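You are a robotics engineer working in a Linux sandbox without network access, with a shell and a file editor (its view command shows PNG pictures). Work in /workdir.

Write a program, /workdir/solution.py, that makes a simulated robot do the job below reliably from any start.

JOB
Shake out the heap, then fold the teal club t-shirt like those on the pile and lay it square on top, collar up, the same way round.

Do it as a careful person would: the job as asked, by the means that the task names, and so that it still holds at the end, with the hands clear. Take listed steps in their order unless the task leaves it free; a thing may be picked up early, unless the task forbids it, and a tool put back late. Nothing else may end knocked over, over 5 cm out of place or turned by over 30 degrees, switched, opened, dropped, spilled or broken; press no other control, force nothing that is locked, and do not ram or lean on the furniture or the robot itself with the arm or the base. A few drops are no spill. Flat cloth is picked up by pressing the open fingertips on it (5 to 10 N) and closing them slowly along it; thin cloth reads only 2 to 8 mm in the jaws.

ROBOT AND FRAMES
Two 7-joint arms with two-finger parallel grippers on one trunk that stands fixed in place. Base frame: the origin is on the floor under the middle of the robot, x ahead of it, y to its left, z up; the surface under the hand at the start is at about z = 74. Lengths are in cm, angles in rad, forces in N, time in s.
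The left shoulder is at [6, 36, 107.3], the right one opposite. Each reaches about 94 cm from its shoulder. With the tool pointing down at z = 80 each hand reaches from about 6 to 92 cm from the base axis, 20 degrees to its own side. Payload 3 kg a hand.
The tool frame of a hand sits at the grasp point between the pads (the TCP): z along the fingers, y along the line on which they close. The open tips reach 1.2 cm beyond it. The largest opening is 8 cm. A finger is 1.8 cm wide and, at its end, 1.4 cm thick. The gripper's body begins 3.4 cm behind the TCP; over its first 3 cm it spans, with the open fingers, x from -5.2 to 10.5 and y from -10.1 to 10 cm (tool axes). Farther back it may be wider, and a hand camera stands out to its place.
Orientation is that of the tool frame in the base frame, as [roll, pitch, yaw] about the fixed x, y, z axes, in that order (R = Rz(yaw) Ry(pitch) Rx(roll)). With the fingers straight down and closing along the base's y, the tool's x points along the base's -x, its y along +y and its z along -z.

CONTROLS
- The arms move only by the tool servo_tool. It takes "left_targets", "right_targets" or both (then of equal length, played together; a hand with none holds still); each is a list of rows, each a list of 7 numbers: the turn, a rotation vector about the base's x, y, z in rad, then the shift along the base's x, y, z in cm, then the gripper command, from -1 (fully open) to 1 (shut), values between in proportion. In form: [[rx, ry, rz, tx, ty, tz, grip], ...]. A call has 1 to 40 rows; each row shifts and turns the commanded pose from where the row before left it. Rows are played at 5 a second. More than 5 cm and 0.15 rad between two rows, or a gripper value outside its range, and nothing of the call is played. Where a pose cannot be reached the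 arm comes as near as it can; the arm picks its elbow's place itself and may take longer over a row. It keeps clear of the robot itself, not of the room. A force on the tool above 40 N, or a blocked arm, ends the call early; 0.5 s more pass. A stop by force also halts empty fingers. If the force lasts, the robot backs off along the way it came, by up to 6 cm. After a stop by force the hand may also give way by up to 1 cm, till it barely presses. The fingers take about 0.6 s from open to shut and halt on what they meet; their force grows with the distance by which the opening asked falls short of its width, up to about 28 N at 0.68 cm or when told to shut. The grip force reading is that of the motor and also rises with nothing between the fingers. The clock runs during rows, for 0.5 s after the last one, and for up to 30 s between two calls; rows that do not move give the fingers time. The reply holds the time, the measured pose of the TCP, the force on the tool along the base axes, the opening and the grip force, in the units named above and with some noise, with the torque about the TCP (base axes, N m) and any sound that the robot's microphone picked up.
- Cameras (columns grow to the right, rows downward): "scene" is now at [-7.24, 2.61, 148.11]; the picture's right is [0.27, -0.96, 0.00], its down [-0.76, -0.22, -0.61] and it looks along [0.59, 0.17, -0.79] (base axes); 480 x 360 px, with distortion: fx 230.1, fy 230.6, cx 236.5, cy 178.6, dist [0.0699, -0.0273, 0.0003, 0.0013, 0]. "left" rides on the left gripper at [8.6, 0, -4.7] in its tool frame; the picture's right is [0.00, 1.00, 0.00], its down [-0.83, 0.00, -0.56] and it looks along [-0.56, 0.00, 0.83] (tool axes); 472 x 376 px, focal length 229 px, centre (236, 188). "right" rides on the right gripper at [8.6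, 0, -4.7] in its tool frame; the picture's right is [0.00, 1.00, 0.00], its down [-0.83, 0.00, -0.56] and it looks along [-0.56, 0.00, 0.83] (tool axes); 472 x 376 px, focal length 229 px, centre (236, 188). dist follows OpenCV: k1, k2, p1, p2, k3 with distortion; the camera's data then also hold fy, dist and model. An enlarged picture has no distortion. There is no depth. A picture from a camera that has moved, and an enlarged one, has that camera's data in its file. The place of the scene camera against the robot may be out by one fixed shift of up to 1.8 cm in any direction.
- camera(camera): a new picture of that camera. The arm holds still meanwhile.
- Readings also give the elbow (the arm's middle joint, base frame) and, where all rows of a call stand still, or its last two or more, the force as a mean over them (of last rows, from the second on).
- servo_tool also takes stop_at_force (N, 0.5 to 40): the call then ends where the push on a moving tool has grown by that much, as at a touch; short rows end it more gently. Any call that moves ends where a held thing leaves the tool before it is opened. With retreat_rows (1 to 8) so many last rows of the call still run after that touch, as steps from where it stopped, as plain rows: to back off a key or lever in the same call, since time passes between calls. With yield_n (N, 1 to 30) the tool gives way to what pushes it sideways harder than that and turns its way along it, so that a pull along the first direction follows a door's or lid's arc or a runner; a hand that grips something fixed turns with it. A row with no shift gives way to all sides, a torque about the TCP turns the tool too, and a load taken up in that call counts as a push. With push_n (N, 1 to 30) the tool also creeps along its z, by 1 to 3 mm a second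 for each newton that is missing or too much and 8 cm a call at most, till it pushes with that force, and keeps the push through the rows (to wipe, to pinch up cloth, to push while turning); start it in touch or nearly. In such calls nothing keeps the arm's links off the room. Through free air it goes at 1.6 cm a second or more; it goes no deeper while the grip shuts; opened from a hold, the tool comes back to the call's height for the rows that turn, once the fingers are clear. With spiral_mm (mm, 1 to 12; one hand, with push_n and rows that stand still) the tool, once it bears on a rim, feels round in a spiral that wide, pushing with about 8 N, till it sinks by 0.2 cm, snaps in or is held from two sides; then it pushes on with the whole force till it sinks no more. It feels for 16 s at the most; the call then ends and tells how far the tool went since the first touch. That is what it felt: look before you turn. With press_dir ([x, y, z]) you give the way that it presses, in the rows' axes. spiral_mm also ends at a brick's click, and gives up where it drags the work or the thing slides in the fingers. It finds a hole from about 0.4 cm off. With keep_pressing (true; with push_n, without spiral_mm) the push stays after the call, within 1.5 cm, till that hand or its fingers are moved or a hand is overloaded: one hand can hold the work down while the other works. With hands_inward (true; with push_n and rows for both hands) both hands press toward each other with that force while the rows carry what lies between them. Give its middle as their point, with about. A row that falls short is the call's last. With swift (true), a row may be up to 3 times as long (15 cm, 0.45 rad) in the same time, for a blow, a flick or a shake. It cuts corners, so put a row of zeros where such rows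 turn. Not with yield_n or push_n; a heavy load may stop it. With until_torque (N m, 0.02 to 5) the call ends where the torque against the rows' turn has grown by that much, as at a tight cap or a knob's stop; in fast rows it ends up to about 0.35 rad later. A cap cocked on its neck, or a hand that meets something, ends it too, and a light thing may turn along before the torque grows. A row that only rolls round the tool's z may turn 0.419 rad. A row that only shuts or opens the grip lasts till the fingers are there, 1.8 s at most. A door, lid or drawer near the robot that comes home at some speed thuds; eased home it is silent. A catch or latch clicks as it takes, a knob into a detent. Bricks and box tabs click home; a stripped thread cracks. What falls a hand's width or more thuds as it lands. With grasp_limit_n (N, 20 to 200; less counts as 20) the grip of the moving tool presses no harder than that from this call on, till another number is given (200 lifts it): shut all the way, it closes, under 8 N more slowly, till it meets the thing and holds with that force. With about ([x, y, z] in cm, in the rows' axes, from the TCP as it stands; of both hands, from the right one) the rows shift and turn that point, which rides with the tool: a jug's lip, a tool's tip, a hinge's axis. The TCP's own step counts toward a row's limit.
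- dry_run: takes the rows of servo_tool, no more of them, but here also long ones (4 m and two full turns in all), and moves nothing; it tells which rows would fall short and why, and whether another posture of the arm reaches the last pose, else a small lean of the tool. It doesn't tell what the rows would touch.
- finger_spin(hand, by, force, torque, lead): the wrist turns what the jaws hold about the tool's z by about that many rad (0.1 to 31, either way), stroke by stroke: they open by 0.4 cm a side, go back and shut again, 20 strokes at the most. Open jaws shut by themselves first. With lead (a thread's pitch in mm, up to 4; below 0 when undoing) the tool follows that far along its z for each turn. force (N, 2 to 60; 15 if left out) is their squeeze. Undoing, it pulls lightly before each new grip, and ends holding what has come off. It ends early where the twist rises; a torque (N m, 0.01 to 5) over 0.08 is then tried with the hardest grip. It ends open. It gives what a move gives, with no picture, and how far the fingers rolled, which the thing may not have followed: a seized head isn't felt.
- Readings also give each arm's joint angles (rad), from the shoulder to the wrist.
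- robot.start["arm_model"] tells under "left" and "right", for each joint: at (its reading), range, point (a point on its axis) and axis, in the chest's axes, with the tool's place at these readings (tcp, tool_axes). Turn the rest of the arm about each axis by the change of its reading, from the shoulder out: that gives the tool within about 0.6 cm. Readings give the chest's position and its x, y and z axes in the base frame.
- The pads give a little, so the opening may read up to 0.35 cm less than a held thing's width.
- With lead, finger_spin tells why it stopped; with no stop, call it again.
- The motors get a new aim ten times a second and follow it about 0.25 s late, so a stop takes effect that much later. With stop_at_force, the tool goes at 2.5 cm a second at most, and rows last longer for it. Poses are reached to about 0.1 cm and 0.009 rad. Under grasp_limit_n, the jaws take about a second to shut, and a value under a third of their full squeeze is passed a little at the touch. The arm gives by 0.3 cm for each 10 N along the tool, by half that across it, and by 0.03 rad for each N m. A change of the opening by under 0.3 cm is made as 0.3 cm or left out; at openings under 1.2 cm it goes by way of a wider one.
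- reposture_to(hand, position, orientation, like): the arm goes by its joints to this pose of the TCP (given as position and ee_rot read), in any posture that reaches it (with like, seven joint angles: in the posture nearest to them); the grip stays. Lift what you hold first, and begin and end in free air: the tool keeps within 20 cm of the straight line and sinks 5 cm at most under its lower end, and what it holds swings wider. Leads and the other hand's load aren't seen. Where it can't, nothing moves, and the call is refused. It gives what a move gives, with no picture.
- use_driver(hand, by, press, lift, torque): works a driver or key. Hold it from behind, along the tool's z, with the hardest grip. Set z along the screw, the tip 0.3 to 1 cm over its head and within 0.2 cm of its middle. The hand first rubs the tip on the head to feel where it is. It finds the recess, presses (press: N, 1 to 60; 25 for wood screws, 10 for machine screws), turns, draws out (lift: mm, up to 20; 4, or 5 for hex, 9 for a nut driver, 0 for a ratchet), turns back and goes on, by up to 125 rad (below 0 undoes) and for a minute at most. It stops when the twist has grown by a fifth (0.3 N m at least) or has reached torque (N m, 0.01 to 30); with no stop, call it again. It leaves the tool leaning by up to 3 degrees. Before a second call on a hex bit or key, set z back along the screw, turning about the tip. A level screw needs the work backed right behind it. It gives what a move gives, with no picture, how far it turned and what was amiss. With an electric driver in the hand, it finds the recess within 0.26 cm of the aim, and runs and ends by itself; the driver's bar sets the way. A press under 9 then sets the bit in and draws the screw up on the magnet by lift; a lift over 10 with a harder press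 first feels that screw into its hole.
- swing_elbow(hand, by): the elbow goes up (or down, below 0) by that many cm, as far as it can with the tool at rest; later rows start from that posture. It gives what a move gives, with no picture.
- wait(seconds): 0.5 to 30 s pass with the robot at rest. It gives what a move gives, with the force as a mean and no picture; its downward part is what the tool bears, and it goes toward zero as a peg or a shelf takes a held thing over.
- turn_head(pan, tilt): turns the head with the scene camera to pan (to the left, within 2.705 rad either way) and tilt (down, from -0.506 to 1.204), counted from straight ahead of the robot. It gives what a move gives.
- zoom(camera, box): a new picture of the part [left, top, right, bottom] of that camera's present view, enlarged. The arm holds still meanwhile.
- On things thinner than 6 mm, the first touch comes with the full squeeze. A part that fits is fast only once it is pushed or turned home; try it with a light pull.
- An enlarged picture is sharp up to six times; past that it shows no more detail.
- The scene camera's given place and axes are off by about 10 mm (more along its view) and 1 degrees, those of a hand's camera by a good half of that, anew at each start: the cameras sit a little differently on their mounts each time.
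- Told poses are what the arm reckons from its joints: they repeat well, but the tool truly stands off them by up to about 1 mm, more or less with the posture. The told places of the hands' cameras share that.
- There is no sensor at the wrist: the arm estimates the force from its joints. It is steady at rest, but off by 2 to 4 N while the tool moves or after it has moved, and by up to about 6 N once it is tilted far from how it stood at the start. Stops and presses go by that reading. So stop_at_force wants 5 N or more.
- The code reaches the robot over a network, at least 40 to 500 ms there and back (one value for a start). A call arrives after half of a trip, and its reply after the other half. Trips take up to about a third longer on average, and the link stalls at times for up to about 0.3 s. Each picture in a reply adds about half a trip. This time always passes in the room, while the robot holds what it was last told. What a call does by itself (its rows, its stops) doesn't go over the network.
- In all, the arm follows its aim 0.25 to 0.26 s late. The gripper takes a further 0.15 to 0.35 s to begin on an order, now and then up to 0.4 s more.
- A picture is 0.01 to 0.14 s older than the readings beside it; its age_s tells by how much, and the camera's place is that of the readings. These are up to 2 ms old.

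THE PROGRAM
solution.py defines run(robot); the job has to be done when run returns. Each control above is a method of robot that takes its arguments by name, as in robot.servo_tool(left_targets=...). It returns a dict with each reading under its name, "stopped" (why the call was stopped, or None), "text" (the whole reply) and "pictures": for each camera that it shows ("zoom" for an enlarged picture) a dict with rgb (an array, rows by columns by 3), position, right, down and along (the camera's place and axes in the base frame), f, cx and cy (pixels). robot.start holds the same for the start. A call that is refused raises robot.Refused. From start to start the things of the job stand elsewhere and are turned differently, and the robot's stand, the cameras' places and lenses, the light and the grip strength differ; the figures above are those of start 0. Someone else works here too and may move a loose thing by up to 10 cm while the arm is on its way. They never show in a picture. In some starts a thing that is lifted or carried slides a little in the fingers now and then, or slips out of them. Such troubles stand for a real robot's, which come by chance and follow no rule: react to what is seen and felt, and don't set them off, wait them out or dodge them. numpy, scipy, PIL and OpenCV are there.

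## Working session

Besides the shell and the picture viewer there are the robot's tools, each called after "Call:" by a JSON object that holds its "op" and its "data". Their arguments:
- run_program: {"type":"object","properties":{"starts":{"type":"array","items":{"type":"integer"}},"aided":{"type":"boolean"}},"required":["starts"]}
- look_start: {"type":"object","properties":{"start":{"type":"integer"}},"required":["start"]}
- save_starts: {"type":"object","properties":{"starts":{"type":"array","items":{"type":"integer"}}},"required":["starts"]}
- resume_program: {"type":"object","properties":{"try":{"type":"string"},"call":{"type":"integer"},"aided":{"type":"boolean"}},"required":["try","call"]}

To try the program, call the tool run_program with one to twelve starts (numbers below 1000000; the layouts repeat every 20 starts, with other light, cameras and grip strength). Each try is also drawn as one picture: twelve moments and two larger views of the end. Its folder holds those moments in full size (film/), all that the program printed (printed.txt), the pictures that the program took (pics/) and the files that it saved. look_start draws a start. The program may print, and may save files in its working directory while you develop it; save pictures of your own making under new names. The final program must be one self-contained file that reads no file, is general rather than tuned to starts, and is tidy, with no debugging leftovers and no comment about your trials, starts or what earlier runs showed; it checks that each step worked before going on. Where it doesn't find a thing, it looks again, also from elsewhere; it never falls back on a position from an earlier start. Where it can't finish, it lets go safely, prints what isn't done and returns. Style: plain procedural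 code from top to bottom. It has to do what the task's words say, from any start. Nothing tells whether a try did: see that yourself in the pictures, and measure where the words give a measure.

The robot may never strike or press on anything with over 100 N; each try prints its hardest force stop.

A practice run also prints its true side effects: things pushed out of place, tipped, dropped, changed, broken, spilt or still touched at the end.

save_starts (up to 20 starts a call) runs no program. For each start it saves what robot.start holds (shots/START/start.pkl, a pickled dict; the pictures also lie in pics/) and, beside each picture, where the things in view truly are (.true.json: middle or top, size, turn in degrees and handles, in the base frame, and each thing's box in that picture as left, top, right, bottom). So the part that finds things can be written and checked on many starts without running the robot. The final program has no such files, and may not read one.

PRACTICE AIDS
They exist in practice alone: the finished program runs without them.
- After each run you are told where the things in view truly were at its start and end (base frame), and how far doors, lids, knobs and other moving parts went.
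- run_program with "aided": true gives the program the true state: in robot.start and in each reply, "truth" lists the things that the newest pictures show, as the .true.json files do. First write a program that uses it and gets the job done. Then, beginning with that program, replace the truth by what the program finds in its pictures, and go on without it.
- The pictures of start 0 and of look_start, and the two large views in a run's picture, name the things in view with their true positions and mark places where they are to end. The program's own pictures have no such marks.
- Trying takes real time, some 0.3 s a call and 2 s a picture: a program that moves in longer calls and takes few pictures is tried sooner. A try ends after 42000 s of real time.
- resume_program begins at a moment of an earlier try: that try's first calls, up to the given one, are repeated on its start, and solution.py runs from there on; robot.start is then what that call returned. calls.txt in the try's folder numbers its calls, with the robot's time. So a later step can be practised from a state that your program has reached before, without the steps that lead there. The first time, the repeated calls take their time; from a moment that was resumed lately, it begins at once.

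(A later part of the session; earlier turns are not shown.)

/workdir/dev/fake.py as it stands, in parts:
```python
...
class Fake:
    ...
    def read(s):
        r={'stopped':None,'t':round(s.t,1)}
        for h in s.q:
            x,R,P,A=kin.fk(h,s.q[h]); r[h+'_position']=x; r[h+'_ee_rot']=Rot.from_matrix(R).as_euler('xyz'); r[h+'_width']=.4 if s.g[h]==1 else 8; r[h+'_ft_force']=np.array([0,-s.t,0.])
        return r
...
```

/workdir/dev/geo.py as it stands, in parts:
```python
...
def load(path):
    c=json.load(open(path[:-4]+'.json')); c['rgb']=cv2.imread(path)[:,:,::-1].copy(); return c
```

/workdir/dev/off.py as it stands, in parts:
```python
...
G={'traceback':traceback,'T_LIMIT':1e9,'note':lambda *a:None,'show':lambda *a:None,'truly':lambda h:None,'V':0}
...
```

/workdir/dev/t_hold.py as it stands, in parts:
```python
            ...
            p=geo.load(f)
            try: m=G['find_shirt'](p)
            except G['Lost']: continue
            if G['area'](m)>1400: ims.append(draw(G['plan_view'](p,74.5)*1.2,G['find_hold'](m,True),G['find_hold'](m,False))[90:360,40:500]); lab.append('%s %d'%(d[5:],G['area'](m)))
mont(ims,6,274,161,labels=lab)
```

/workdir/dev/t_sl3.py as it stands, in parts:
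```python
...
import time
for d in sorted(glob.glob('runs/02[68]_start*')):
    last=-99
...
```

```bash
cd /workdir; for x in "49 61" "50 301" "61 140" "63 190"; do set -- $x; echo == $1; awk -v n=$2 '/^\[/{c=substr($1,2)+0} c>=n-18 && c<=n && /^  #/' runs/035_start$1/log.txt | cut -c1-200; ls runs/035_start$1 | awk -v n=$2 '/^d[0-9]/{c=substr($0,2,3)+0; if(c>=n-16&&c<=n)print}'; done
```

```text
== 49
  #    holds [49, 75, 71, 2, 38] [75, 49, 2, 73, 39]
  # far 43.0 41.989583333333336
  # pinch pinch_corner {'r': ([66.0, -18.2, 77.4], 0.0)} [(78.57, -0.1)] 2.7 
  # pinch pinch_corner {'r': ([66.2, -18.3, 78.2], 0.0)} [(79.15, 0.7)] 2.4 
  # LOST the hem corner could not be pinched t 117.1
d047_scene.png
d051_hem.png
d058_hem.png
== 50
  # pinch pinch_corner {'l': ([38.2, -21.0, 77.1], 0.0)} [(78.84, 0.3)] 3.3 
  # pinch pinch_corner {'l': ([38.2, -21.0, 78.5], 0.0)} [(79.12, 2.0)] 2.6 
  # LOST the sleeve could not be pinched t 702.7
d286_sleeve.png
d294_sleeve.png
== 61
  # pinch grab_from_pile {'r': ([54.6, -23.1, 80.2], 0.84)} [(80.38, 2.8)] 5.4 
  #    swing [np.float64(78.75), np.float64(79.0), np.float64(79.0), np.float64(79.0)]
  # hang right 77.0 true [56, 67, 45, 12, 12]
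  # pinch take_tip {'l': ([53.2, -14.9, 78.8], 0.0)} [(80.04, 0.9)] 3.2 
  # pinch take_tip {'l': ([51.3, -15.2, 75.7], 0.0)} [(80.06, 1.8)] 10.3 
  # LOST the tip of the shirt could not be pinched t 344.7
d133_tip.png
d137_tip.png
== 63
  # pinch take_tip {'r': ([47.8, 23.5, 75.6], 0.73)} [(76.44, 0.7)] 9.7 
  #    swing [np.float64(76.75), np.float64(77.0), np.float64(77.0), np.float64(77.0)]
  # hang right 76.9375 true [46, 8, 40, 68, 56]
  # pinch take_tip {'l': ([50.2, -9.9, 78.7], 0.0)} [(80.11, 0.6)] 3.7 
  # pinch take_tip {'l': ([49.2, -10.9, 78.9], 0.0)} [(80.08, 0.4)] 2.9 
  # LOST the tip of the shirt could not be pinched t 472.9
d183_tip.png
d187_tip.png
```

```bash
cd /workdir; python3 - <<'E'
import cv2,numpy as np,glob
ims=[]
def pic(d,call):
    calls=[l.split() for l in open(d+'/calls.txt')]; cams=[c for c in calls if c[3] in('camera','zoom')]
    fs=sorted(f for f in glob.glob(d+'/pics/*.png') if not f.split('/')[-1].startswith('000'))
    return [f for c,f in zip(cams,fs) if int(c[0])<=call and 'scene' in f][-1]
fs=[pic('runs/035_start61',133),'runs/035_start61/d133_tip.png',pic('runs/035_start63',183),'runs/035_start63/d183_tip.png','runs/035_start49/d047_scene.png','runs/035_start49/d051_hem.png','runs/035_start50/d286_sleeve.png','runs/035_start50/d294_sleeve.png']
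for f in fs:
    im=cv2.imread(f); im=cv2.resize(im,(480,350)); cv2.putText(im,f[14:],(3,14),0,0.5,(0,0,255),1); ims.append(im)
cv2.imwrite('m0.png',np.vstack([np.hstack(ims[i:i+4]) for i in range(0,len(ims),4)]))
E
cat dev/fin.py | head -40
```

```text
"""end views of final-build runs: replays the survey on the saved pictures"""
from hi import *
def pics(d): return [f for f in sorted(glob.glob(d+'/pics/*.png')) if '/000_' not in f]
def resurvey(d):
    fs=pics(d); G['pile'].clear(); G['lay_out'](*G['find_table']([geo.load(f) for f in fs[:2]])); it=iter(fs[2:])
    def look(*a):
        p=geo.load(next(it)); p['position']=p['position']+G['camera_shift']; return p
    def feel(r): G['camera_shift'][2]=77.85-G['pile']['z']; G['pile']['z']=77.85; return True
    G['look_down'],G['feel_pile']=look,feel; assert G['measure_pile'](None,(46,-32)); return fs
if __name__=='__main__':
    ims=[];lab=[]
    for d in sys.argv[2:]:
        fs=resurvey(d); f=[f for f in fs if 'right' in f][-1]; P=G['pile']; ims.append(hi(d,f,79.55)); lab.append(d[5:])
        p=geo.load(f); p['position']=p['position']+G['camera_shift']; G['look_down']=G['close_up']=lambda *a:p; G['now']['t']=0
        def placed(m,c,y,b,w):
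            q=G['pile_coordinates'](G['PLAN'][m>0]); h=np.array([P['length'],P['width']])/2; a,z=q.max(0)-h,-q.min(0)-h
            print(d[5:],'edges beyond pile: far %.1f near %.1f left %.1f right %.1f | length %+.1f width %+.1f bulge %.1f yaw %d collar %.1f'%(a[0],z[0],a[1],z[1],a[0]+z[0],w,b,round(y-P['yaw']),G['find_collar'](p,79.55)))
        G['placed']=placed
        try: G['check_pile'](None)
        except G['Lost'] as e: print('    (',e,')')
    mont(ims,int(sys.argv[1]),380,440,labels=lab)
```

View /workdir/m0.png

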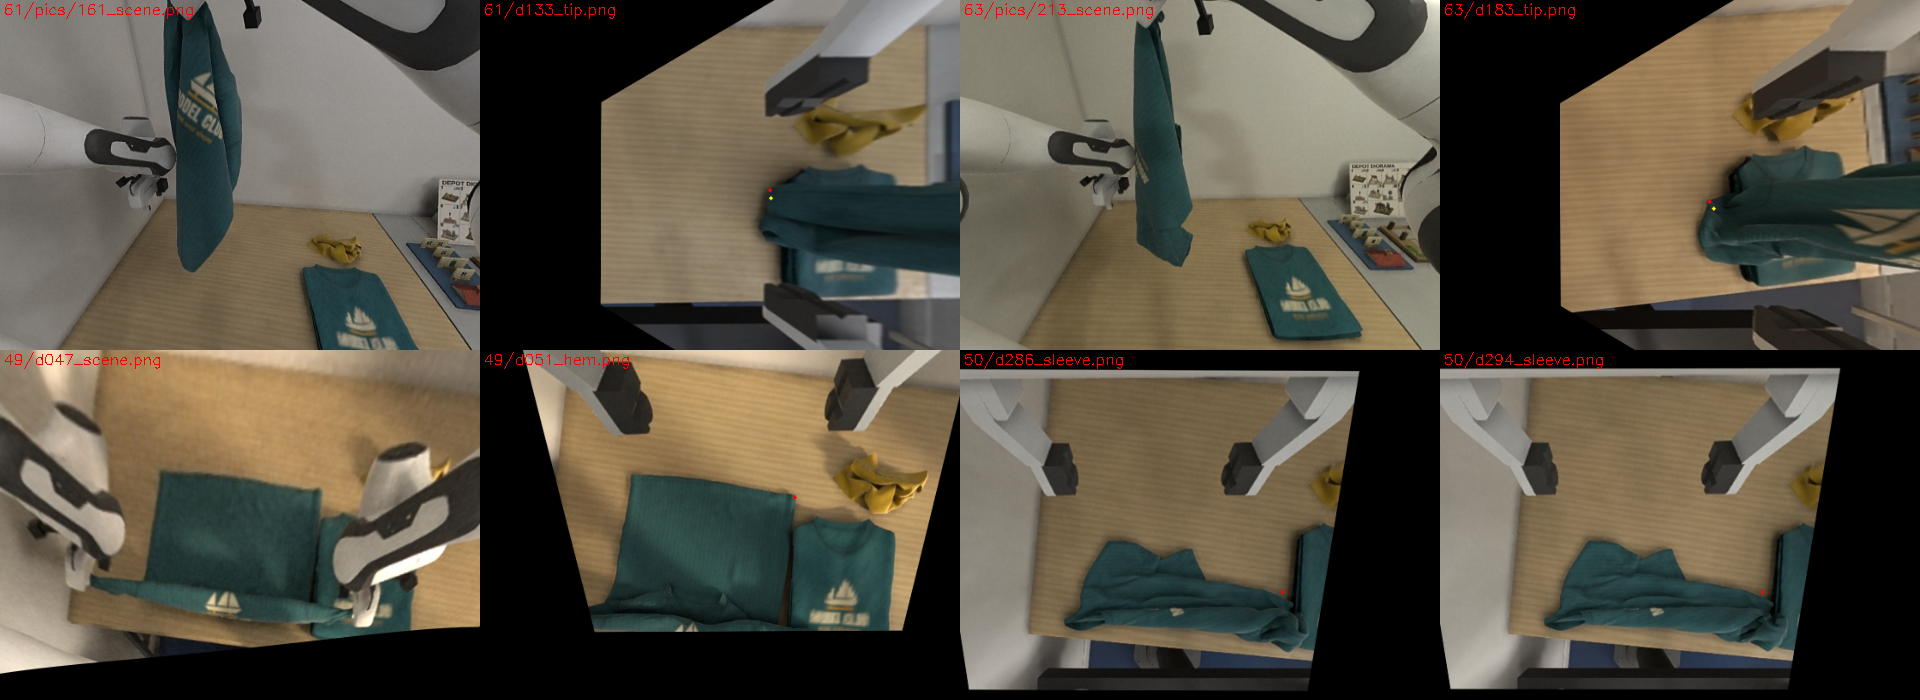

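```bash
cd /workdir; python3 - <<'E'
import glob,re,pickle,numpy as np
for d in sorted(glob.glob('runs/03[45]_start*')):
    t,p,_=pickle.load(open(d+'/state.pkl','rb'))
    edge=(p['centre']+p['width']/2*p['left'])[1]
    L=[l.strip() for l in open(d+'/log.txt') if l.startswith('  #')]
    o=[]
    for a,b in zip(L,L[1:]):
        if a.startswith('# hang right') and 'take_tip' in b:
            pos=eval(re.search(r'\[.*?\]',b)[0]); tr=eval(re.search(r'\[.*?\]',a)[0])
            o.append('%.0f/%d:(%.0f,%.0f)'%(float(a.split()[3]),max(tr),pos[0],pos[1]))
    print(d[5:],'edge %.0f'%edge,' '.join(o), [l for l in L if l.startswith('# feel')][0][:22])
E
```

```text
034_start45 edge -21 38/38:(56,1) # feel 77.0 77.77 [0.0
034_start49 edge -20 39/39:(56,-3) 45/45:(42,-1) 46/46:(40,-2) 77/63:(45,-9) # feel 77.0 77.84 [-0.
034_start50 edge -26 42/38:(38,3) 42/38:(51,6) # feel 77.4 77.95 [0.1
034_start52 edge -20 38/38:(56,1) # feel 78.6 77.89 [0.9
034_start53 edge -25 44/39:(55,0) 77/63:(50,-6) 56/47:(37,-17) 46/39:(41,-0) # feel 77.4 77.8 [-0.3
034_start54 edge -19 47/43:(52,-6) # feel 77.2 77.83 [-0.
034_start55 edge -23 38/38:(47,5) # feel 77.8 77.8 [0.6,
034_start56 edge -25 39/40:(55,3) # feel 76.8 77.84 [0.7
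034_start57 edge -19 38/38:(56,-0) # feel 77.2 77.92 [0.1
034_start58 edge -23 42/41:(50,-7) # feel 77.0 77.82 [0.7
034_start59 edge -23 38/38:(60,-2) # feel 76.8 77.84 [-1.
034_start69 edge -20 46/42:(56,-8) # feel 76.8 77.83 [-1.
035_start49 edge -20 38/39:(55,-2) 48/49:(43,-6) 77/77:(57,11) 48/50:(53,8) 69/69:(46,2) # feel 77.0 77.74 [-0.
035_start50 edge -26 44/40:(46,3) 64/65:(48,16) 38/32:(51,6) # feel 77.4 77.84 [-0.
035_start53 edge -25 43/38:(56,-1) 77/73:(59,6) 77/73:(52,7) 74/71:(56,6) # feel 77.6 77.8 [-1.0
035_start60 edge -19 38/39:(58,-2) 73/71:(46,8) # feel 76.6 77.78 [-0.
035_start61 edge -18 38/38:(55,8) 77/67:(53,-15) 55/53:(48,-0) 77/76:(57,11) # feel 77.0 77.81 [1.4
035_start62 edge -18 46/43:(53,-5) 77/73:(47,6) # feel 75.6 77.71 [-0.
035_start63 edge -16 40/40:(54,7) 77/73:(52,6) 77/68:(50,-10) 55/54:(48,0) # feel 77.8 77.85 [-0.
035_start64 edge -19 38/38:(54,6) 74/69:(48,12) # feel 75.8 77.8 [-1.1
035_start65 edge -20 38/38:(57,0) 77/73:(53,10) # feel 76.8 77.77 [-1.
035_start66 edge -21 38/38:(58,2) 77/69:(43,3) # feel 77.2 77.8 [-0.3
035_start67 edge -21 38/38:(58,-1) 38/28:(50,-9) 66/75:(55,15) # feel 78.6 77.85 [-0.
035_start68 edge -22 42/41:(56,-1) 53/49:(44,3) 74/74:(53,12) 67/64:(44,11) # feel 77.6 77.88 [-1.
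```

```bash
cd /workdir; ls runs/035_start* -d | xargs -P 6 -I{} sh -c 'python3 dev/tab.py {} > /tmp/tab_$(basename {}).txt 2>&1'; cat /tmp/tab_035*.txt | cut -c1-130
```

```text
runs/035_start49 free 67.9
    120 span 55.0 tuck 3.8 flat ue 0.51 le 0.22 twist +6.9 area 2705 print 110 mean -0.4 far 7.3
    136    STRIP 67.9 [0.6 0.5 0.4 0.7 1.  1.5 1.5] off 0.4 print to far 14.0 near 14.7
    256 span 51.3 tuck 7.5 flat ue 0.46 le 0.32 twist +4.0 area 2674 
    266 span 58.0 tuck 0.8 flat ue 0.34 le 0.36 twist +1.7 area 3046 print 112 mean 1.2 far 9.0
    282    STRIP 68.0 [-0.5 -0.6 -0.3 -0.4 -0.2  0.3  0.3] off 0.7 print to far 13.2 near 14.5
    295       COLLAR 1.4
runs/035_start50 free 74.1
    149 span 56.5 tuck 2.3 flat ue 0.81 le 0.19 twist +5.4 area 2570 print 106 mean 4.7 far 12.4
    159 span 54.5 tuck 4.8 flat ue 0.51 le 0.11 twist -7.5 area 2632 
    170 span 53.5 tuck 5.8 flat ue 0.69 le 0.08 twist -6.3 area 2680 print 94 mean 5.5 far 13.0
    186    STRIP 68.8 [-1.8 -0.6 -0.6 -0.8 -1.6 -2.3 -3.3] off 2.7 print to far 10.9 near 16.2
runs/035_start53 free 76.1
    129 span 52.6 tuck 6.3 flat ue 0.48 le 0.85 twist +16.6 area 2673 
    139 span 53.5 tuck 5.9 flat ue 0.53 le 0.23 twist -8.6 area 2907 print 103 mean 3.7 far 11.7
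    238 span 58.7 tuck -0.0 flat ue 0.47 le 0.16 twist +5.6 area 2965 print 110 mean 1.6 far 9.3
    254    STRIP 69.3 [-1.9 -1.5 -1.3 -0.9 -0.9 -0.8 -0.6] off 1.7 print to far 11.4 near 14.8
runs/035_start60 free 76.6
    63 span 58.0 tuck 0.9 flat ue 0.58 le 0.16 twist +10.9 area 2750 
    74 span 58.2 tuck 0.6 flat ue 0.34 le 0.14 twist +1.9 area 2979 print 114 mean 0.0 far 7.8
    90    STRIP 69.5 [-1.6 -1.9 -1.9 -1.6 -1.1 -0.6 -0.1] off -0.5 print to far 13.5 near 12.6
    174 span 58.2 tuck 0.6 flat ue 0.47 le 0.07 twist +8.0 area 2875 
    185 span 58.4 tuck 0.4 flat ue 0.37 le 0.18 twist +4.4 area 3001 print 114 mean -0.5 far 7.2
    201    STRIP 69.2 [-1.6 -1.4 -1.3 -1.1 -0.9 -0.9 -0.9] off -0.2 print to far 13.5 near 13.1
    214       COLLAR -0.9
runs/035_start61 free 74.8
    63 span 55.2 tuck 3.8 flat ue 0.55 le 0.63 twist +19.0 area 2573 print 104 mean 0.2 far 7.4
    74 span 58.0 tuck 0.8 flat ue 0.22 le 0.14 twist +2.8 area 2919 
    84 span 58.0 tuck 0.8 flat ue 0.30 le 0.06 twist +1.4 area 2954 print 112 mean 1.2 far 9.0
    100    STRIP 70.6 [-0.1 -0.1 -0.1 -0.1 -0.3 -0.5 -1. ] off 1.7 print to far 12.4 near 15.7
    113       COLLAR 3.1
    203 span 51.7 tuck 7.1 flat ue 0.27 le 0.92 twist +4.1 area 2630 
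    215 span 51.6 tuck 7.3 flat ue 0.46 le 0.45 twist +0.9 area 2620 print 110 mean 3.0 far 10.7
    225 span 54.8 tuck 3.9 flat ue 0.86 le 0.38 twist +6.4 area 2608 
    235 span 55.4 tuck 3.7 flat ue 0.75 le 0.06 twist -1.3 area 2812 print 108 mean 7.2 far 14.9
    251    STRIP 68.5 [-0.9 -0.2 -0.4 -0.9 -2.1 -3.8 -5.3] off 3.2 print to far 10.7 near 17.0
runs/035_start62 free 74.7
    63 span 55.8 tuck 2.9 flat ue 0.71 le 0.35 twist +5.6 area 2774 
    74 span 56.8 tuck 2.0 flat ue 0.57 le 0.11 twist +3.2 area 2732 print 98 mean 1.5 far 8.5
    90    STRIP 69.4 [-2.1 -1.6 -1.9 -1.4 -1.4 -1.6 -1.4] off 0.3 print to far 12.9 near 13.4
    174 span 56.7 tuck 2.0 flat ue 0.40 le 0.07 twist +6.9 area 2705 
    185 span 56.9 tuck 2.0 flat ue 0.53 le 0.11 twist +1.8 area 2752 print 100 mean 2.4 far 9.6
    201    STRIP 69.5 [-1.4 -0.9 -0.9 -0.9 -0.7 -0.9 -0.9] off 1.5 print to far 12.0 near 15.0
    214       COLLAR 1.1
runs/035_start63 free 74.1
    63 span 57.3 tuck 2.1 flat ue 0.55 le 0.07 twist +20.0 area 2571 print 113 mean 0.5 far 8.1
runs/035_start64 free 75.8
    63 span 56.2 tuck 3.2 flat ue 0.63 le 0.30 twist +19.0 area 2431 print 103 mean -0.3 far 6.3
    74 span 58.9 tuck -0.1 flat ue 0.26 le 0.14 twist +3.3 area 2988 
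    84 span 58.5 tuck 0.3 flat ue 0.33 le 0.11 twist +2.3 area 3060 print 108 mean 0.3 far 7.9
    100    STRIP 68.1 [-1.4 -1.8 -1.9 -1.7 -2.1 -2.7 -3.5] off 1.1 print to far 11.8 near 14.0
    185 span 57.7 tuck 1.7 flat ue 0.65 le 0.09 twist +19.1 area 2451 
    200 span 57.1 tuck 1.8 flat ue 0.59 le 0.15 twist -1.3 area 2928 print 109 mean 3.1 far 10.9
    216    STRIP 68.3 [-2.1 -2.1 -2.8 -3.2 -3.  -3.3 -4.2] off 0.1 print to far 12.4 near 12.5
    229       COLLAR -0.6
runs/035_start65 free 77.1
    78 span 56.4 tuck 2.4 flat ue 0.48 le 0.19 twist +4.1 area 2952 
    88 span 58.7 tuck 0.2 flat ue 0.49 le 0.10 twist +3.9 area 2967 print 103 mean -0.8 far 6.6
    104    STRIP 68.9 [-1.4 -2.4 -2.8 -3.7 -3.1 -2.3 -2.8] off -0.2 print to far 12.6 near 12.2
    160 span 59.1 tuck -0.3 flat ue 0.51 le 0.06 twist +5.7 area 3103 print 107 mean 0.2 far 8.1
    176    STRIP 68.7 [-0.9 -0.8 -0.9 -0.8 -1.1 -0.8 -0.6] off 1.7 print to far 11.8 near 15.1
    189       COLLAR 2.6
runs/035_start66 free 75.6
    63 span 51.9 tuck 6.8 flat ue 0.55 le 0.16 twist +12.4 area 2479 
    74 span 55.6 tuck 3.1 flat ue 0.35 le 0.36 twist +14.1 area 2564 print 91 mean 2.9 far 9.7
    90    STRIP 67.8 [-2.3 -2.4 -3.4 -4.4 -4.9 -5.9 -6.4] off 0.6 print to far 11.5 near 12.8
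    172 span 50.9 tuck 8.2 flat ue 0.61 le 0.64 twist +16.6 area 2406 print 102 mean 0.9 far 8.2
    183 span 56.5 tuck 2.4 flat ue 0.45 le 0.40 twist +1.9 area 2805 
    193 span 57.7 tuck 1.0 flat ue 0.45 le 0.28 twist +7.9 area 2810 print 104 mean 1.7 far 9.3
runs/035_start67 free 74.9
    64 span 58.0 tuck 0.8 flat ue 0.43 le 0.08 twist +5.5 area 2878 
    75 span 58.4 tuck 0.4 flat ue 0.24 le 0.09 twist +4.3 area 2915 print 109 mean 1.6 far 9.0
    91    STRIP 69.3 [-2.2 -1.9 -1.7 -1.6 -1.4 -1.7 -1.9] off 0.8 print to far 12.2 near 13.8
    105       COLLAR 0.5
runs/035_start68 free 75.2
    63 span 55.3 tuck 3.3 flat ue 0.48 le 0.54 twist +8.2 area 2730 
    169 span 52.2 tuck 7.0 flat ue 0.37 le 0.33 twist -6.0 area 2611 
    179 span 52.5 tuck 6.7 flat ue 0.54 le 0.43 twist -3.9 area 2480 print 101 mean 7.3 far 14.7
    190 span 53.1 tuck 6.6 flat ue 0.79 le 0.11 twist -9.9 area 2465 
    200 span 53.5 tuck 5.7 flat ue 0.92 le 0.07 twist -5.1 area 2425 print 100 mean 10.6 far 18.1
```

```bash
cd /workdir; ls runs/030_start* runs/034_start* runs/028_start* -d | xargs -P 8 -I{} sh -c 'python3 dev/tab.py {} > /tmp/tab_$(basename {}).txt 2>&1'; python3 - <<'E'
import glob,re
for f in sorted(glob.glob('/tmp/tab_0*.txt')):
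    o=[];last=0
    for l in open(f):
        w=l.split()
        if len(w)<3 or not w[0].isdigit(): continue
        c=int(w[0])
        if c-last>30: o.append('||')
        last=c
        if w[1]=='span': o.append('%s(%s,%s,%s%s)'%(w[2][:2],w[7][1:],w[9][1:],w[11][:-2],' p'+w[17] if len(w)>17 else ''))
        elif w[1]=='STRIP':
            e=[float(x) for x in re.search(r'\[(.*)\]',l)[1].split()]; o.append('S[%.1f..%.1f o%s]'%(min(e),max(e),re.search(r'off (\S+)',l)[1]))
        elif w[1]=='COLLAR': o.append('C'+w[2])
    if '035' not in f: print(f[9:-4],' '.join(o))
E
grep -h -c . runs/030_start*/printed.txt | tr '\n' ' '; for d in runs/030_start*; do echo $d $(grep -o 'failed: .*' $d/printed.txt | cut -c9-32 | tr '\n' '|'); done; diff dev/sol_030.py dev/sol.py | grep -A8 -B3 apart
```

```text
028_start19 || 56(.45,.34,+6) 58(.33,.18,-0 p2.0) S[-2.1..-1.6 o0.9] C0.6 C0.8
028_start21 || 58(.50,.13,+15 p-0.0) 59(.27,.10,+3) 57(.42,.08,+1 p2.1) S[-0.7..0.2 o1.6] C1.9 C1.8
028_start22 || 57(.47,.13,+7) 57(.25,.12,+1 p1.0) S[-1.9..-1.0 o1.2] C-1.0 C-0.9
028_start24 || 57(.38,.12,+12) 57(.34,.14,+4 p2.3) S[-1.4..-1.0 o1.7] C-0.8 C-0.6
028_start28 || 59(.57,.08,+5) 60(.43,.07,+4 p-0.4) S[-1.8..-1.2 o-1.4] C-1.0 C-1.0
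028_start30 || 57(.29,.24,+5) 58(.21,.13,+4 p2.1) S[-0.8..-0.5 o1.1] C-0.4 C-0.4
028_start32 || 57(.49,.18,+6) 58(.61,.12,+5 p2.7) S[-1.8..-0.5 o2.1] || 56(.54,.11,+6) 58(.67,.08,+3 p1.6) S[-1.0..-0.6 o1.9]
028_start33 || 57(.46,.06,+8) 57(.47,.14,+5 p1.4) S[-2.1..-1.5 o0.5] C0.5 C0.6
028_start34 || 54(.54,.28,+2) 57(.42,.09,+5 p2.8) S[-1.5..-0.8 o2.2] C1.2 C2.4
028_start35 || 55(.63,.14,+33 p-0.6) 55(.62,.14,+33 p-0.5) 55(.63,.13,+33 p-0.5) || 48(.21,.66,-2 p-0.0) 57(.40,.06,+2) 57(.27,.12,+2 p1.3) S[-2.1..-1.3 o1.6]
028_start37 || 56(.49,.09,+5) 56(.42,.11,+3 p1.9) || 55(.58,.22,+14 p4.7) 53(.59,.11,-9) 52(.76,.12,-5 p7.5) S[-0.2..3.1 o6.3]
028_start38 || 58(.42,.09,+9) 58(.35,.07,+4 p0.0) S[-2.3..-0.9 o-0.3]
030_start40 || 56(.55,.08,+4) 57(.66,.22,+5 p1.0) S[-1.9..-1.4 o1.2] C-1.0
030_start41 || 56(.69,.53,+19) 56(.43,.44,+7 p0.1) S[-1.8..-0.8 o0.1] || 58(.30,.08,+5) 58(.35,.14,+1 p1.7) S[-1.9..-0.5 o0.8] C-2.4
030_start42 || 57(.58,.44,+6) 58(.36,.08,+4 p1.1) S[-1.7..-1.5 o0.3] C0.1
030_start43 || 56(.88,.20,+18 p1.3) 58(.70,.16,+1) 58(.80,.07,+3 p2.2) S[-1.4..0.0 o2.0] C-1.5
030_start44 || 58(.47,.08,+5 p-0.4) S[-3.0..-1.3 o-0.5] || 55(.63,.64,+20 p-0.1) 56(.40,.23,-3) 56(.54,.10,+2 p3.5) S[-2.4..-1.0 o1.5] C-0.4
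030_start45 || 55(.55,.55,+20 p0.5) 56(.51,.11,+3) 57(.79,.09,+7 p4.2) S[-1.8..-1.4 o2.1] || 56(.44,.13,+6) 57(.51,.08,+4 p2.9) S[-2.7..-1.7 o1.3] || 58(.46,.05,+7 p0.1) S[-2.5..-0.0 o1.0] C0.8
030_start46 || 55(.36,.19,+3) 58(.35,.04,+5 p2.3) S[-1.5..-0.4 o1.3] C-0.2
030_start47 || 57(.41,.14,+5) 58(.26,.10,+4 p1.4) S[-1.9..-1.7 o1.4] C2.4
030_start48 || 58(.46,.07,+8) 58(.31,.17,+6 p0.8) S[-0.7..0.3 o1.9] C2.1
030_start49 || 46(.49,.68,+8) || 49(.64,.26,+0 p3.9) S[-2.0..1.5 o1.2] || 53(.48,.18,+5) 58(.27,.31,+0 p0.2) S[-1.7..1.0 o0.4] || 42(.64,.07,+11 p0.1) || 52(.39,.26,-0) 56(.45,.27,+0 p2.2) S[-0.5..0.8 o1.4] C1.8
030_start50 || 55(.40,.36,+19 p2.3) 55(.48,.45,-0) 55(.64,.10,+5 p6.1) S[-1.2..2.7 o5.6] || 54(.31,.34,+2) 55(.49,.09,+2 p4.4) S[-1.7..-0.7 o1.3] C-2.9 || 57(.51,.09,+11 p0.6) 57(.23,.17,+4) 56(.55,.09,+5 p2.8) S[-1.0..0.7 o3.0] || 57(.50,.30,+9 p1.5) 57(.32,.13,+1) 56(.64,.08,+3 p3.6) S[-1.7..0.3 o2.8] || 55(.28,.50,+10) 55(.49,.08,-5 p5.2) S[-2.0..0.1 o1.5] C-1.2
030_start51 || 57(.60,.13,+9) 58(.49,.09,+4 p-0.3) S[-3.2..-2.0 o-0.5] || 58(.23,.14,+6) 58(.25,.08,+5 p0.8) S[-2.7..-1.8 o0.4] C-1.5
034_start45 || 58(.41,.14,+7) 58(.31,.09,+2 p2.5) S[-1.7..-1.2 o1.2] C-0.1
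034_start49 || 56(.47,.28,+5) 57(.37,.37,+2 p-0.2) S[-1.2..0.4 o-0.4]
034_start50 || 56(.63,.27,+17 p0.9) 57(.28,.10,+4) 57(.43,.08,+4 p2.5) S[-1.3..0.6 o3.0] || 56(.59,.30,+16 p0.9) 57(.21,.12,+1) 56(.51,.09,+4 p3.9) S[-2.4..-0.5 o2.1] C1.9
034_start52 || 57(.55,.10,+9) 58(.28,.08,+5 p2.2) S[-1.8..-1.3 o1.4] C0.6
034_start53 || 58(.53,.11,+16 p-0.5) 59(.24,.06,+4) 58(.35,.05,+2 p1.1) S[-2.3..-1.8 o0.4] || 42(.57,.45,+34) 48(.56,.27,+56) 44(.57,.45,+41) || 58(.62,.07,+14 p-0.7) S[-4.7..-2.3 o-1.2]
034_start54 || 58(.51,.16,+5) 59(.28,.10,+5 p0.4) S[-1.9..-1.4 o0.2] C0.2
034_start55 || 59(.46,.11,+14) 60(.36,.10,+2 p-1.0) S[-3.0..-1.7 o-1.2] C0.5
034_start56 || 58(.31,.07,+11 p1.3) S[-2.6..-1.8 o1.0] C2.1
034_start57 || 57(.45,.41,+5) 58(.29,.21,+6 p1.7) S[-2.2..-0.9 o1.3] C0.9
034_start58 || 58(.61,.06,+12 p-0.5) S[-3.7..-1.7 o-1.1] C-1.9
034_start59 || 55(.47,.09,+4) 56(.33,.08,+4 p3.0) S[-1.4..-0.5 o1.6] C0.6
034_start69 || 57(.52,.07,+3) 58(.26,.25,+7 p1.0) S[-1.4..-1.0 o1.1] C1.5
1 2 1 1 2 8 1 1 2 9 5 2 runs/030_start40
runs/030_start41 the shirt is wider than |
runs/030_start42
runs/030_start43
runs/030_start44 the shirt sticks out fro|
runs/030_start45 the sleeve could not be |the shirt slipped from a|the half line could not |the sleeve could not be |the half line could not |the shirt slipped from a|the shirt slipped from a|
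runs/030_start46
runs/030_start47
runs/030_start48 the shirt does not lie f|
runs/030_start49 the sleeve could not be |the shirt slipped from a|the sides are not folded|the shirt slipped from a|the sleeve could not be |the sleeve could not be |the sides are not folded|the shirt slipped from a|
runs/030_start50 the sides are not folded|the collar is not in the|the sides are not folded|the sides are not folded|
runs/030_start51 the half line could not |
<     unwrinkled = ends[1][1] - down - 1.2
<     hold = line(collar_gap() + down, max(np.linalg.norm(left - right) + 0.5, unwrinkled))
---
>     apart, unwrinkled = np.linalg.norm(left - right), ends[1][1] - down - 1.2
>     hold = line(collar_gap() + down, np.clip(unwrinkled, apart + 0.5, apart + 3.5))
953c968,970
<         if max(upper_error / 0.7, lower_error / 0.3, twist / 8) < tolerance and area(motif) > 25:
---
>         tucked = LENGTH - shirt_coordinates(upper, on_shirt(lower, HEM_CORNER))[1]
>         flaws = upper_error / 0.7, lower_error / 0.3, twist / 16, tucked / 4
>         if max(flaws) < tolerance and area(motif) > 25:
965c982
< def lay_folded(robot, hold):
```

```bash
cd /workdir; python3 - <<'E'
import glob,re,pickle,numpy as np
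for d in sorted(glob.glob('runs/03[45]_start*')):
    L=[l.strip() for l in open(d+'/log.txt') if l.startswith('  #')]
    t,p,_=pickle.load(open(d+'/state.pkl','rb'))
    for i,l in enumerate(L):
        if 'PLACED' in l:
            th=eval(L[i+1][8:]); 
            A=np.array([p['ahead'],p['left']])
            c=np.array(th.get('middle') or th.get('top'))[:2]
            print(d[5:],l[15:].split(' t ')[0]); print('        true size',th.get('size'),'mid',(A@(c-p['centre'])).round(1),'neck',(A@(np.array(th['neck'][:2])-c)).round(1),[x for x in L[i+2:i+3]][0][:28])
print(th)
E
```

```text
Traceback (most recent call last):
  File "<stdin>", line 9, in <module>
IndexError: too many indices for array: array is 0-dimensional, but 1 were indexed
```

```bash
cd /workdir; grep -h "# truth" runs/035_start60/log.txt | cut -c1-700; for d in runs/03[45]_start*; do grep -A2 "# PLACED" $d/log.txt | python3 -c "
import sys,re
L=sys.stdin.read().split('\n')
for i,l in enumerate(L):
    if 'PLACED' in l:
        th=eval(L[i+1].strip()[8:]); print('$d'[5:8],'$d'[-2:],l[17:].split(' t ')[0],th.get('size'),L[i+2][11:18])
"; done
```

```text
  # truth {'name': 'teal club t-shirt', 'centre': [50.1, -33.6, 79.4], 'corners': [[67.6, -45.0, 78.3], [65.5, -18.6, 80.0], [33.3, -22.6, 80.4], [37.7, -49.4, 80.1]], 'top_z': 82.3, 'own_corners': [[63.4, -26.8, 78.4], [64.8, -37.3, 79.6], [58.4, -32.0, 80.8], [56.9, -32.9, 78.8]], 'lies_open': 0.27, 'neck': [67.3, -30.6, 78.1]}
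034 45 [ 1.  -0.7] 2 far 0.7 near -0.3 left [-0.1  0.9  1.4  1.5  1.7] right [-0.3 -0.5 -0.3 -0.3 -0.3] bulge 0.4 wide 1.4 None fold_sh
034 49 [0. 0.] -2 far 1.0 near 0.4 left [0.3 0.6 1.5 1.8 2.1] right [-0.  -0.1  0.1  0.3  0.2] bulge 0.3 wide 2.0 None e shirt
034 50 [ 0.7 -2.3] 0 far 0.7 near -0.0 left [-0.1  0.   0.8  0.7 -0.2] right [ 0.1 -0.2 -0.2 -0.1 -0. ] bulge 0.6 wide 0.6 None fold_sh
034 52 [ 0.3 -1. ] 1 far 0.3 near 0.4 left [-0.4  0.4  1.3  1.2  0.7] right [-0.9 -0.   0.5  0.5  0.3] bulge 0.5 wide 1.7 None fold_sh
034 53 [0.5 0.5] 4 far 0.7 near 0.5 left [-0.2  1.   1.8  2.   2. ] right [ 0.  -0.5 -0.5  0.  -0.2] bulge 0.5 wide 2.0 None e shirt
034 54 [1.  0.3] 1 far 0.4 near 0.1 left [-0.1 -0.  -0.  -0.1 -0.4] right [-1.1 -1.2 -0.7 -0.2 -0.2] bulge 0.3 wide -0.5 None fold_sh
034 55 [-0.2  0.8] -1 far 0.1 near 0.8 left [-0.7 -0.3  0.8  0.7  1. ] right [-0.3  0.1  0.7  1.1  1.1] bulge 0.4 wide 2.0 None fold_sh
034 56 [ 0.7 -1.8] -2 far 1.5 near 0.0 left [-0.5 -0.5  0.2  0.2  0.2] right [-0.7 -0.2  0.5  1.   1. ] bulge 0.3 wide 1.2 None fold_sh
034 57 [ 0.8 -1.5] 1 far 0.4 near 0.2 left [-0.4  0.3  0.9  1.3  1.1] right [-0.2  0.   0.2  0.3  0.2] bulge 0.3 wide 1.5 None fold_sh
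034 58 [-0.4  2. ] 3 far -0.0 near 0.8 left [-0.9 -0.4  0.4  0.6  0.9] right [-0.9 -0.4  0.4  0.6  0.6] bulge 0.3 wide 1.2 None fold_sh
034 59 [ 0.8 -1.8] 0 far 0.7 near 0.0 left [-0.3 -0.   0.5  0.5 -0. ] right [-0.2  0.   0.3  0.3  0.3] bulge 0.4 wide 0.8 None fold_sh
034 69 [ 0.7 -1.8] -2 far 1.3 near 0.3 left [-0.1 -0.1  0.1  0.1 -0.6] right [-0.7 -0.1  0.6  0.7  0.8] bulge 0.4 wide 0.8 None fold_sh
035 49 [-0.5 -1.2] 0 far -0.1 near 0.6 left [0.1 0.6 1.  1.3 1.3] right [0.4 0.4 0.5 0.5 0.4] bulge 0.2 wide 1.7 None wrapped
035 60 [ 0.3 -0.5] 1 far 0.5 near 0.5 left [-0.5 -0.2  0.2  0.3  0.3] right [ 0.1  0.2 -0.4 -0.6 -0.4] bulge 0.4 wide -0.1 None fold_sh
035 61 [ 1.6 -2.6] -3 far 1.8 near 0.7 left [-0.4 -0.2  0.1  0.2 -0.1] right [-0.5  0.6  1.3  1.5  1.6] bulge 0.4 wide 1.6 None wrapped
035 62 [ 1.  -1.7] 1 far 0.8 near 0.1 left [-0.2  0.3  0.9  1.   0.9] right [0.  0.2 0.4 0.6 0.7] bulge 0.3 wide 1.6 None fold_sh
035 64 [0.2 0.3] 3 far -0.3 near 0.3 left [-0.3 -0.1  0.3  0.2 -0.1] right [-1.7 -1.  -0.9 -0.5 -0.5] bulge 0.3 wide -0.5 None fold_sh
035 65 [ 1.2 -1.5] -2 far 1.1 near -0.2 left [-0.   0.1  0.6  0.5 -0.3] right [-0.7 -0.1  0.5  0.8  0.8] bulge 0.5 wide 1.0 None fold_sh
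035 67 [ 1. -1.] 1 far 1.1 near 0.0 left [-0.3 -0.2  0.3  0.5  0.3] right [-0.5 -0.2 -0.3  0.   0.4] bulge 0.6 wide 0.7 None wrapped
```

```bash
cd /workdir; python3 - <<'E'
import glob,re,cv2,numpy as np
ims=[]
for d in sorted(glob.glob('runs/03[45]_start*'))+sorted(glob.glob('runs/028_start*')):
    c=0;last=None;w=None;o=[]
    sl=sorted(glob.glob(d+'/d*_sleeve.png'))
    for l in open(d+'/log.txt'):
        if l.startswith('['): c=int(l[1:l.index(']')])
        if 'pinch pinch_corner' in l and "'l'" in l:
            last=[f for f in sl if int(f[-14:-11])<=c][-1]; w=re.search(r'\], ([\d.]+)\)',l)[1]
            if float(w)==0: o.append((last,w,'miss')); last=None
        if '# hang left' in l and last:
            a=eval(re.search(r'\[.*?\]',l)[0]); n=['h0','h1','s1','s0','nk']; o.append((last,w,'%s:%d'%(n[a.index(min(a))],min(a)))); last=None
    if o: print(d[5:],[x[1:] for x in o])
    for f,w,r in o:
        if r!='miss' and (r[0]!='s' or int(r[3:])>8):
            im=cv2.imread(f)[110:370,40:460]; im=cv2.resize((im*1.4).clip(0,255).astype(np.uint8),(470,290)); cv2.putText(im,f[5:22]+' '+w+' '+r,(3,14),0,0.5,(0,0,255),1); ims.append(im)
while len(ims)%4: ims.append(ims[0]*0)
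cv2.imwrite('m0.png',np.vstack([np.hstack(ims[i:i+4]) for i in range(0,len(ims),4)]))
E
```

```text
034_start49 [('0.0', 'miss'), ('0.0', 'miss'), ('0.0', 'miss'), ('0.0', 'miss'), ('0.62', 'h1:13'), ('0.34', 'h0:19'), ('0.29', 'h1:16'), ('0.35', 'h0:13'), ('0.32', 'h1:9')]
034_start50 [('0.44', 's0:5'), ('0.41', 's0:7'), ('0.37', 's1:4'), ('0.22', 'h1:6'), ('0.33', 's1:4')]
034_start53 [('0.42', 's0:2'), ('0.38', 's1:3')]
034_start55 [('0.36', 'h0:2'), ('0.35', 's0:2')]
034_start56 [('0.71', 's1:2')]
034_start58 [('0.77', 'h1:13'), ('0.33', 's1:2')]
035_start49 [('0.41', 's0:3')]
035_start50 [('0.26', 'h0:14'), ('0.33', 's0:4'), ('0.41', 's1:4'), ('0.0', 'miss'), ('0.0', 'miss')]
035_start53 [('0.87', 's1:5'), ('0.84', 's1:4')]
035_start60 [('0.73', 's0:1')]
035_start62 [('0.35', 's0:3')]
035_start63 [('0.38', 's0:3')]
035_start64 [('0.34', 's0:3')]
035_start66 [('0.34', 's1:3')]
035_start67 [('0.24', 'h0:12'), ('0.22', 'h1:18'), ('0.36', 's1:2')]
028_start19 [('0.33', 'h0:4'), ('0.36', 's0:3')]
028_start24 [('0.0', 'miss'), ('0.0', 'miss')]
028_start30 [('0.0', 'miss'), ('0.0', 'miss'), ('0.38', 's1:3'), ('0.36', 's0:3')]
028_start33 [('0.23', 'h0:15'), ('0.34', 's0:2')]
028_start35 [('0.36', 's0:3'), ('0.26', 'h1:21'), ('0.26', 'h0:18'), ('0.29', 'h1:12')]
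028_start37 [('0.0', 'miss'), ('0.0', 'miss'), ('0.4', 's1:3')]
028_start38 [('0.0', 'miss'), ('0.0', 'miss'), ('0.55', 'h0:3'), ('0.74', 's0:1'), ('0.35', 's0:2')]
```

View /workdir/m0.png

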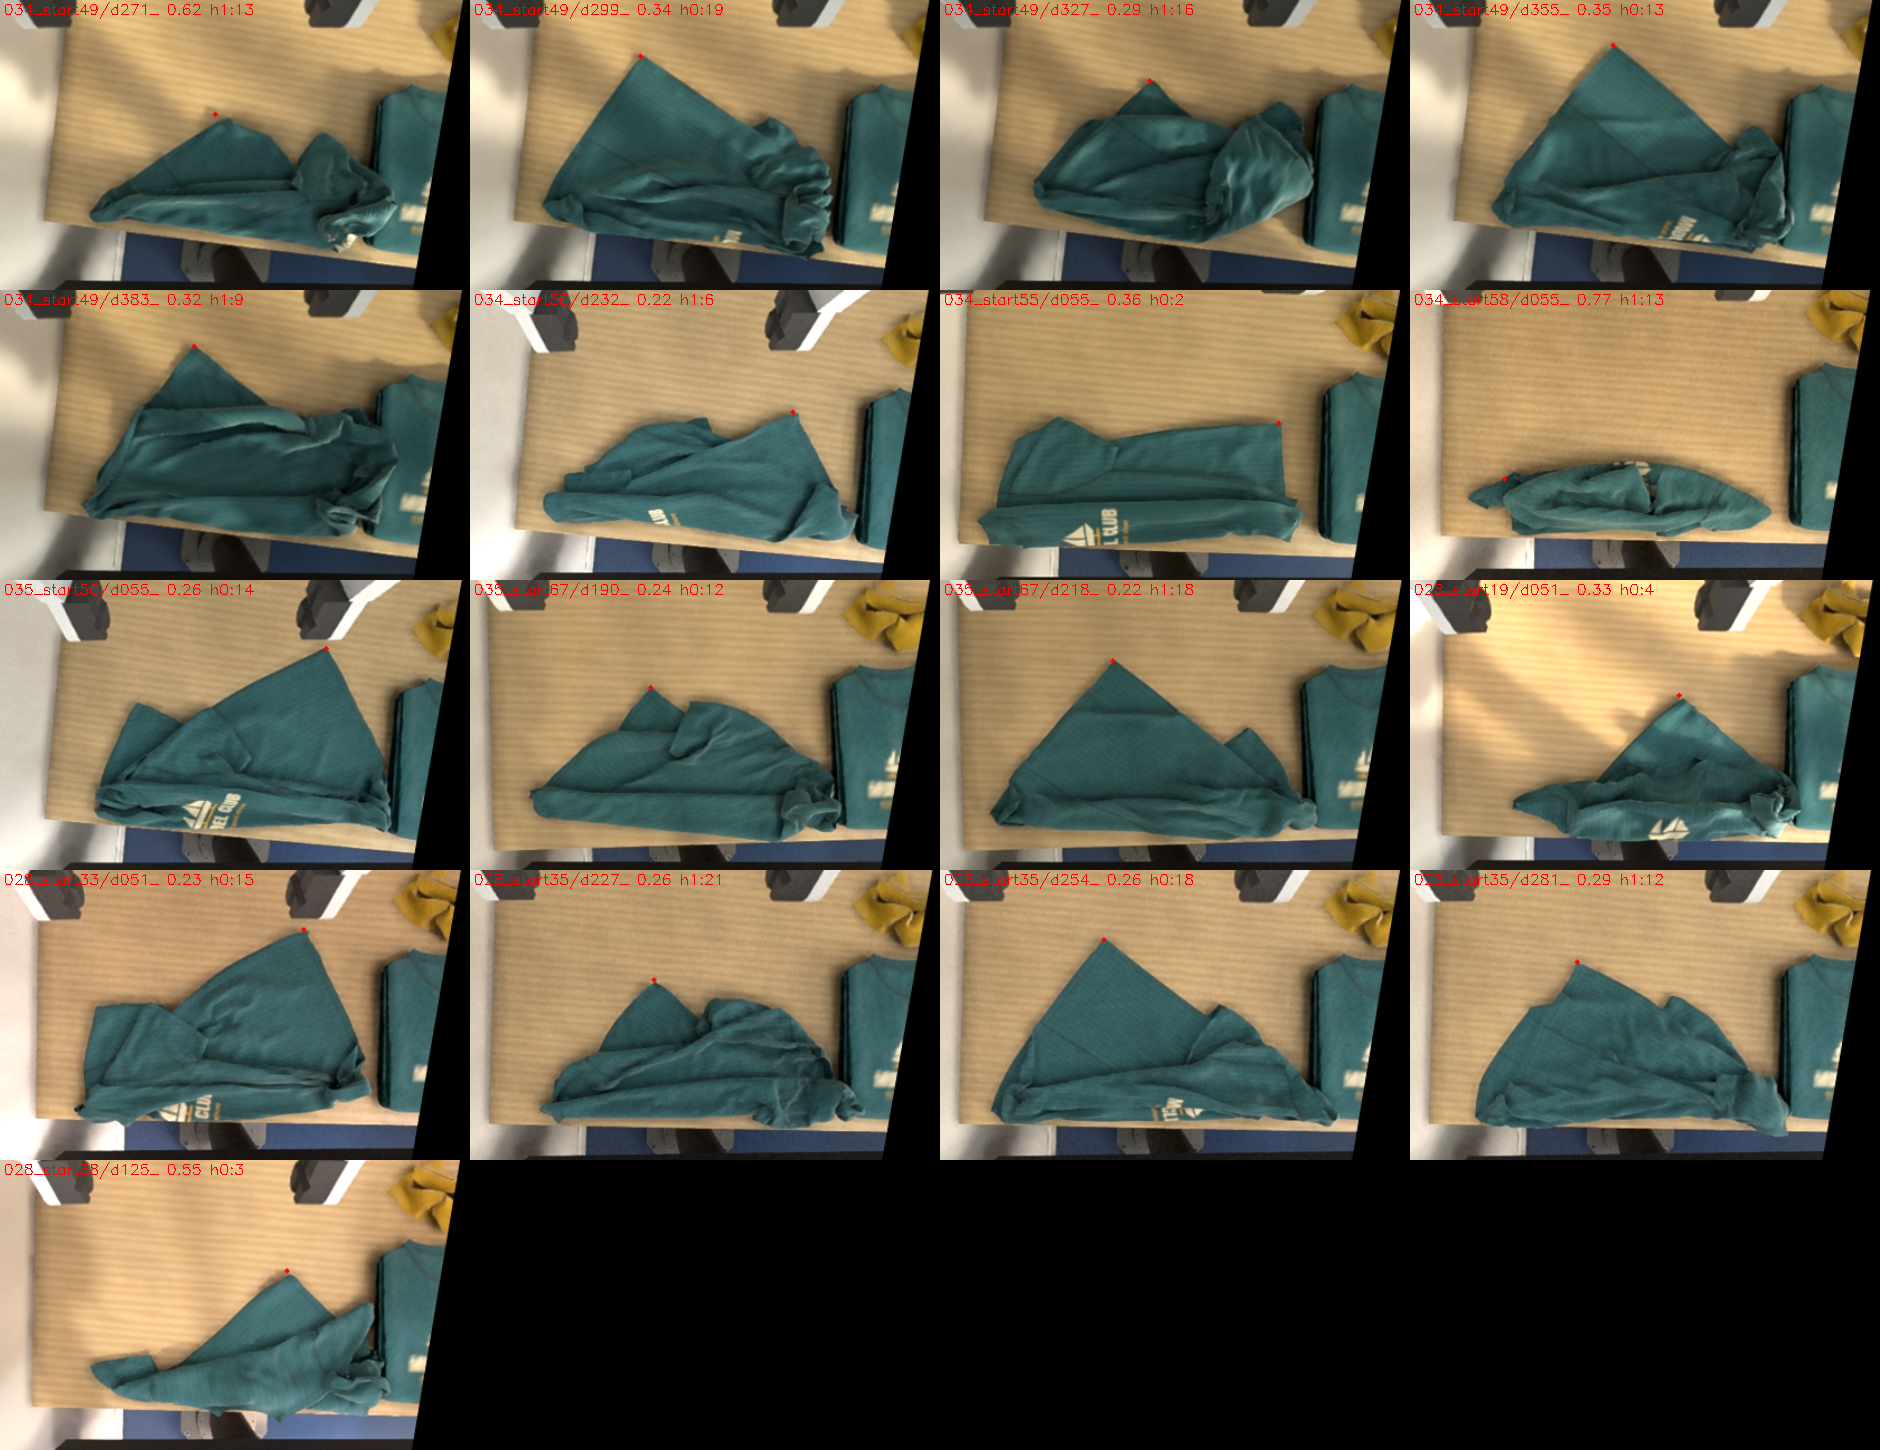

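```bash
cd /workdir; cat dev/hi.py | head -30; cat dev/ed.py; cat > dev/t_sl2.py <<'E'
from hi import *
import re,pickle
data=[]
for d in sorted(glob.glob('runs/03[45]_start*')+glob.glob('runs/02[68]_start*')):
    try: st=pickle.load(open(d+'/state.pkl','rb'))
    except: continue
    calls=[l.split() for l in open(d+'/calls.txt')]; cams=[c for c in calls if c[3] in('camera','zoom')]
    fs=[f for f in sorted(glob.glob(d+'/pics/*.png')) if '/000_' not in f]
    if len(fs)!=len(cams): print(d,'count'); continue
    by={int(c[0]):f for c,f in zip(cams,fs)}
    tr={};c=0
    for l in open(d+'/log.txt'):
        if l.startswith('['): c=int(l[1:l.index(']')])
        if 'TRUE' in l: tr[c]=np.array(eval(l[l.index('[['):l.index(']]')+2]))
    G['table'].clear();G['pile'].clear();G['table'].update(st[0]);G['pile'].update(st[1])
    last=-99
    for f in sorted(glob.glob(d+'/d*_sleeve.png')):
        c=int(f[-14:-11])
        if c-last<12: continue
        last=c
        p=geo.load(by[c]); m=G['find_shirt'](p)
        data.append(dict(name=f[5:-11],mask=m,rgb=G['plan_view'](p,74.5).astype(np.uint8),true=tr[max(k for k in tr if k<=c)],table=dict(G['table']),pile=dict(G['pile'])))
pickle.dump(data,open('/tmp/sl.pkl','wb')); print(len(data))
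E
python3 dev/t_sl2.py; nproc
```

```text
from off import *
import json
def truth(d):
    s=int(re.search(r'start(\d+)',d).group(1))%20
    for f in glob.glob(f'/workdir/shots/{s}/pics/*.true.json'):
        for t in json.load(open(f))['things']:
            if 'folded' in t['name'] and t['centre'][2]>76: return t
    return {'centre':[*(G['pile']['centre']+[.5,0]),77],'yaw':G['pile']['yaw']-90}
def hi(d,f,z,k=10):
    p=geo.load(f); p['position']=p['position']+G['camera_shift']; T=truth(d); yaw=T['yaw']+90
    a=np.arange(22,-22,-1/k); l=np.arange(19,-19,-1/k)
    pts=np.array(T['centre'][:2])+a[:,None,None]*G['heading'](yaw)+l[None,:,None]*G['heading'](yaw+90)
    im=G['sample'](p,G['at_height'](pts,z))[0]; im=np.clip(im*110/np.median(im[150:300,100:280,1]),0,255).astype(np.uint8)[...,::-1].copy()
    cv2.rectangle(im,(int(4.7*k),int(3.4*k)),(int(33.3*k),int(40.6*k)),(0,0,255),1); return im
if __name__=='__main__':
    ims=[];lab=[]
    for d in sys.argv[2:]:
        pre=d.endswith('-'); d=d.rstrip('-'); S=list(shots(d))
        for n,who,f,T in S:
            if (who=='fold_shirt/look_down/photo' if pre else who.endswith('check_pile/look_down/photo')):
                ims.append(hi(d,f,G['pile']['z']+(0 if pre else 2))); lab.append(d[5:]+' %d'%n)
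                if pre: break
    mont(ims,int(sys.argv[1]),380,440,labels=lab)
import re
P='/workdir/dev/sol.py'
def sub(old,new):
    s=open(P).read(); assert s.count(old)==1,(s.count(old),old); open(P,'w').write(s.replace(old,new))
def fn(name,new):
    s=open(P).read(); a=s.index(f'def {name}('); m=re.search(r'\n\n\n(?=\S)',s[a:]); b=a+m.start() if m else len(s.rstrip())
    open(P,'w').write(s[:a]+new.strip('\n')+s[b:] if new else s[:a]+s[b+3:])
58
2
```

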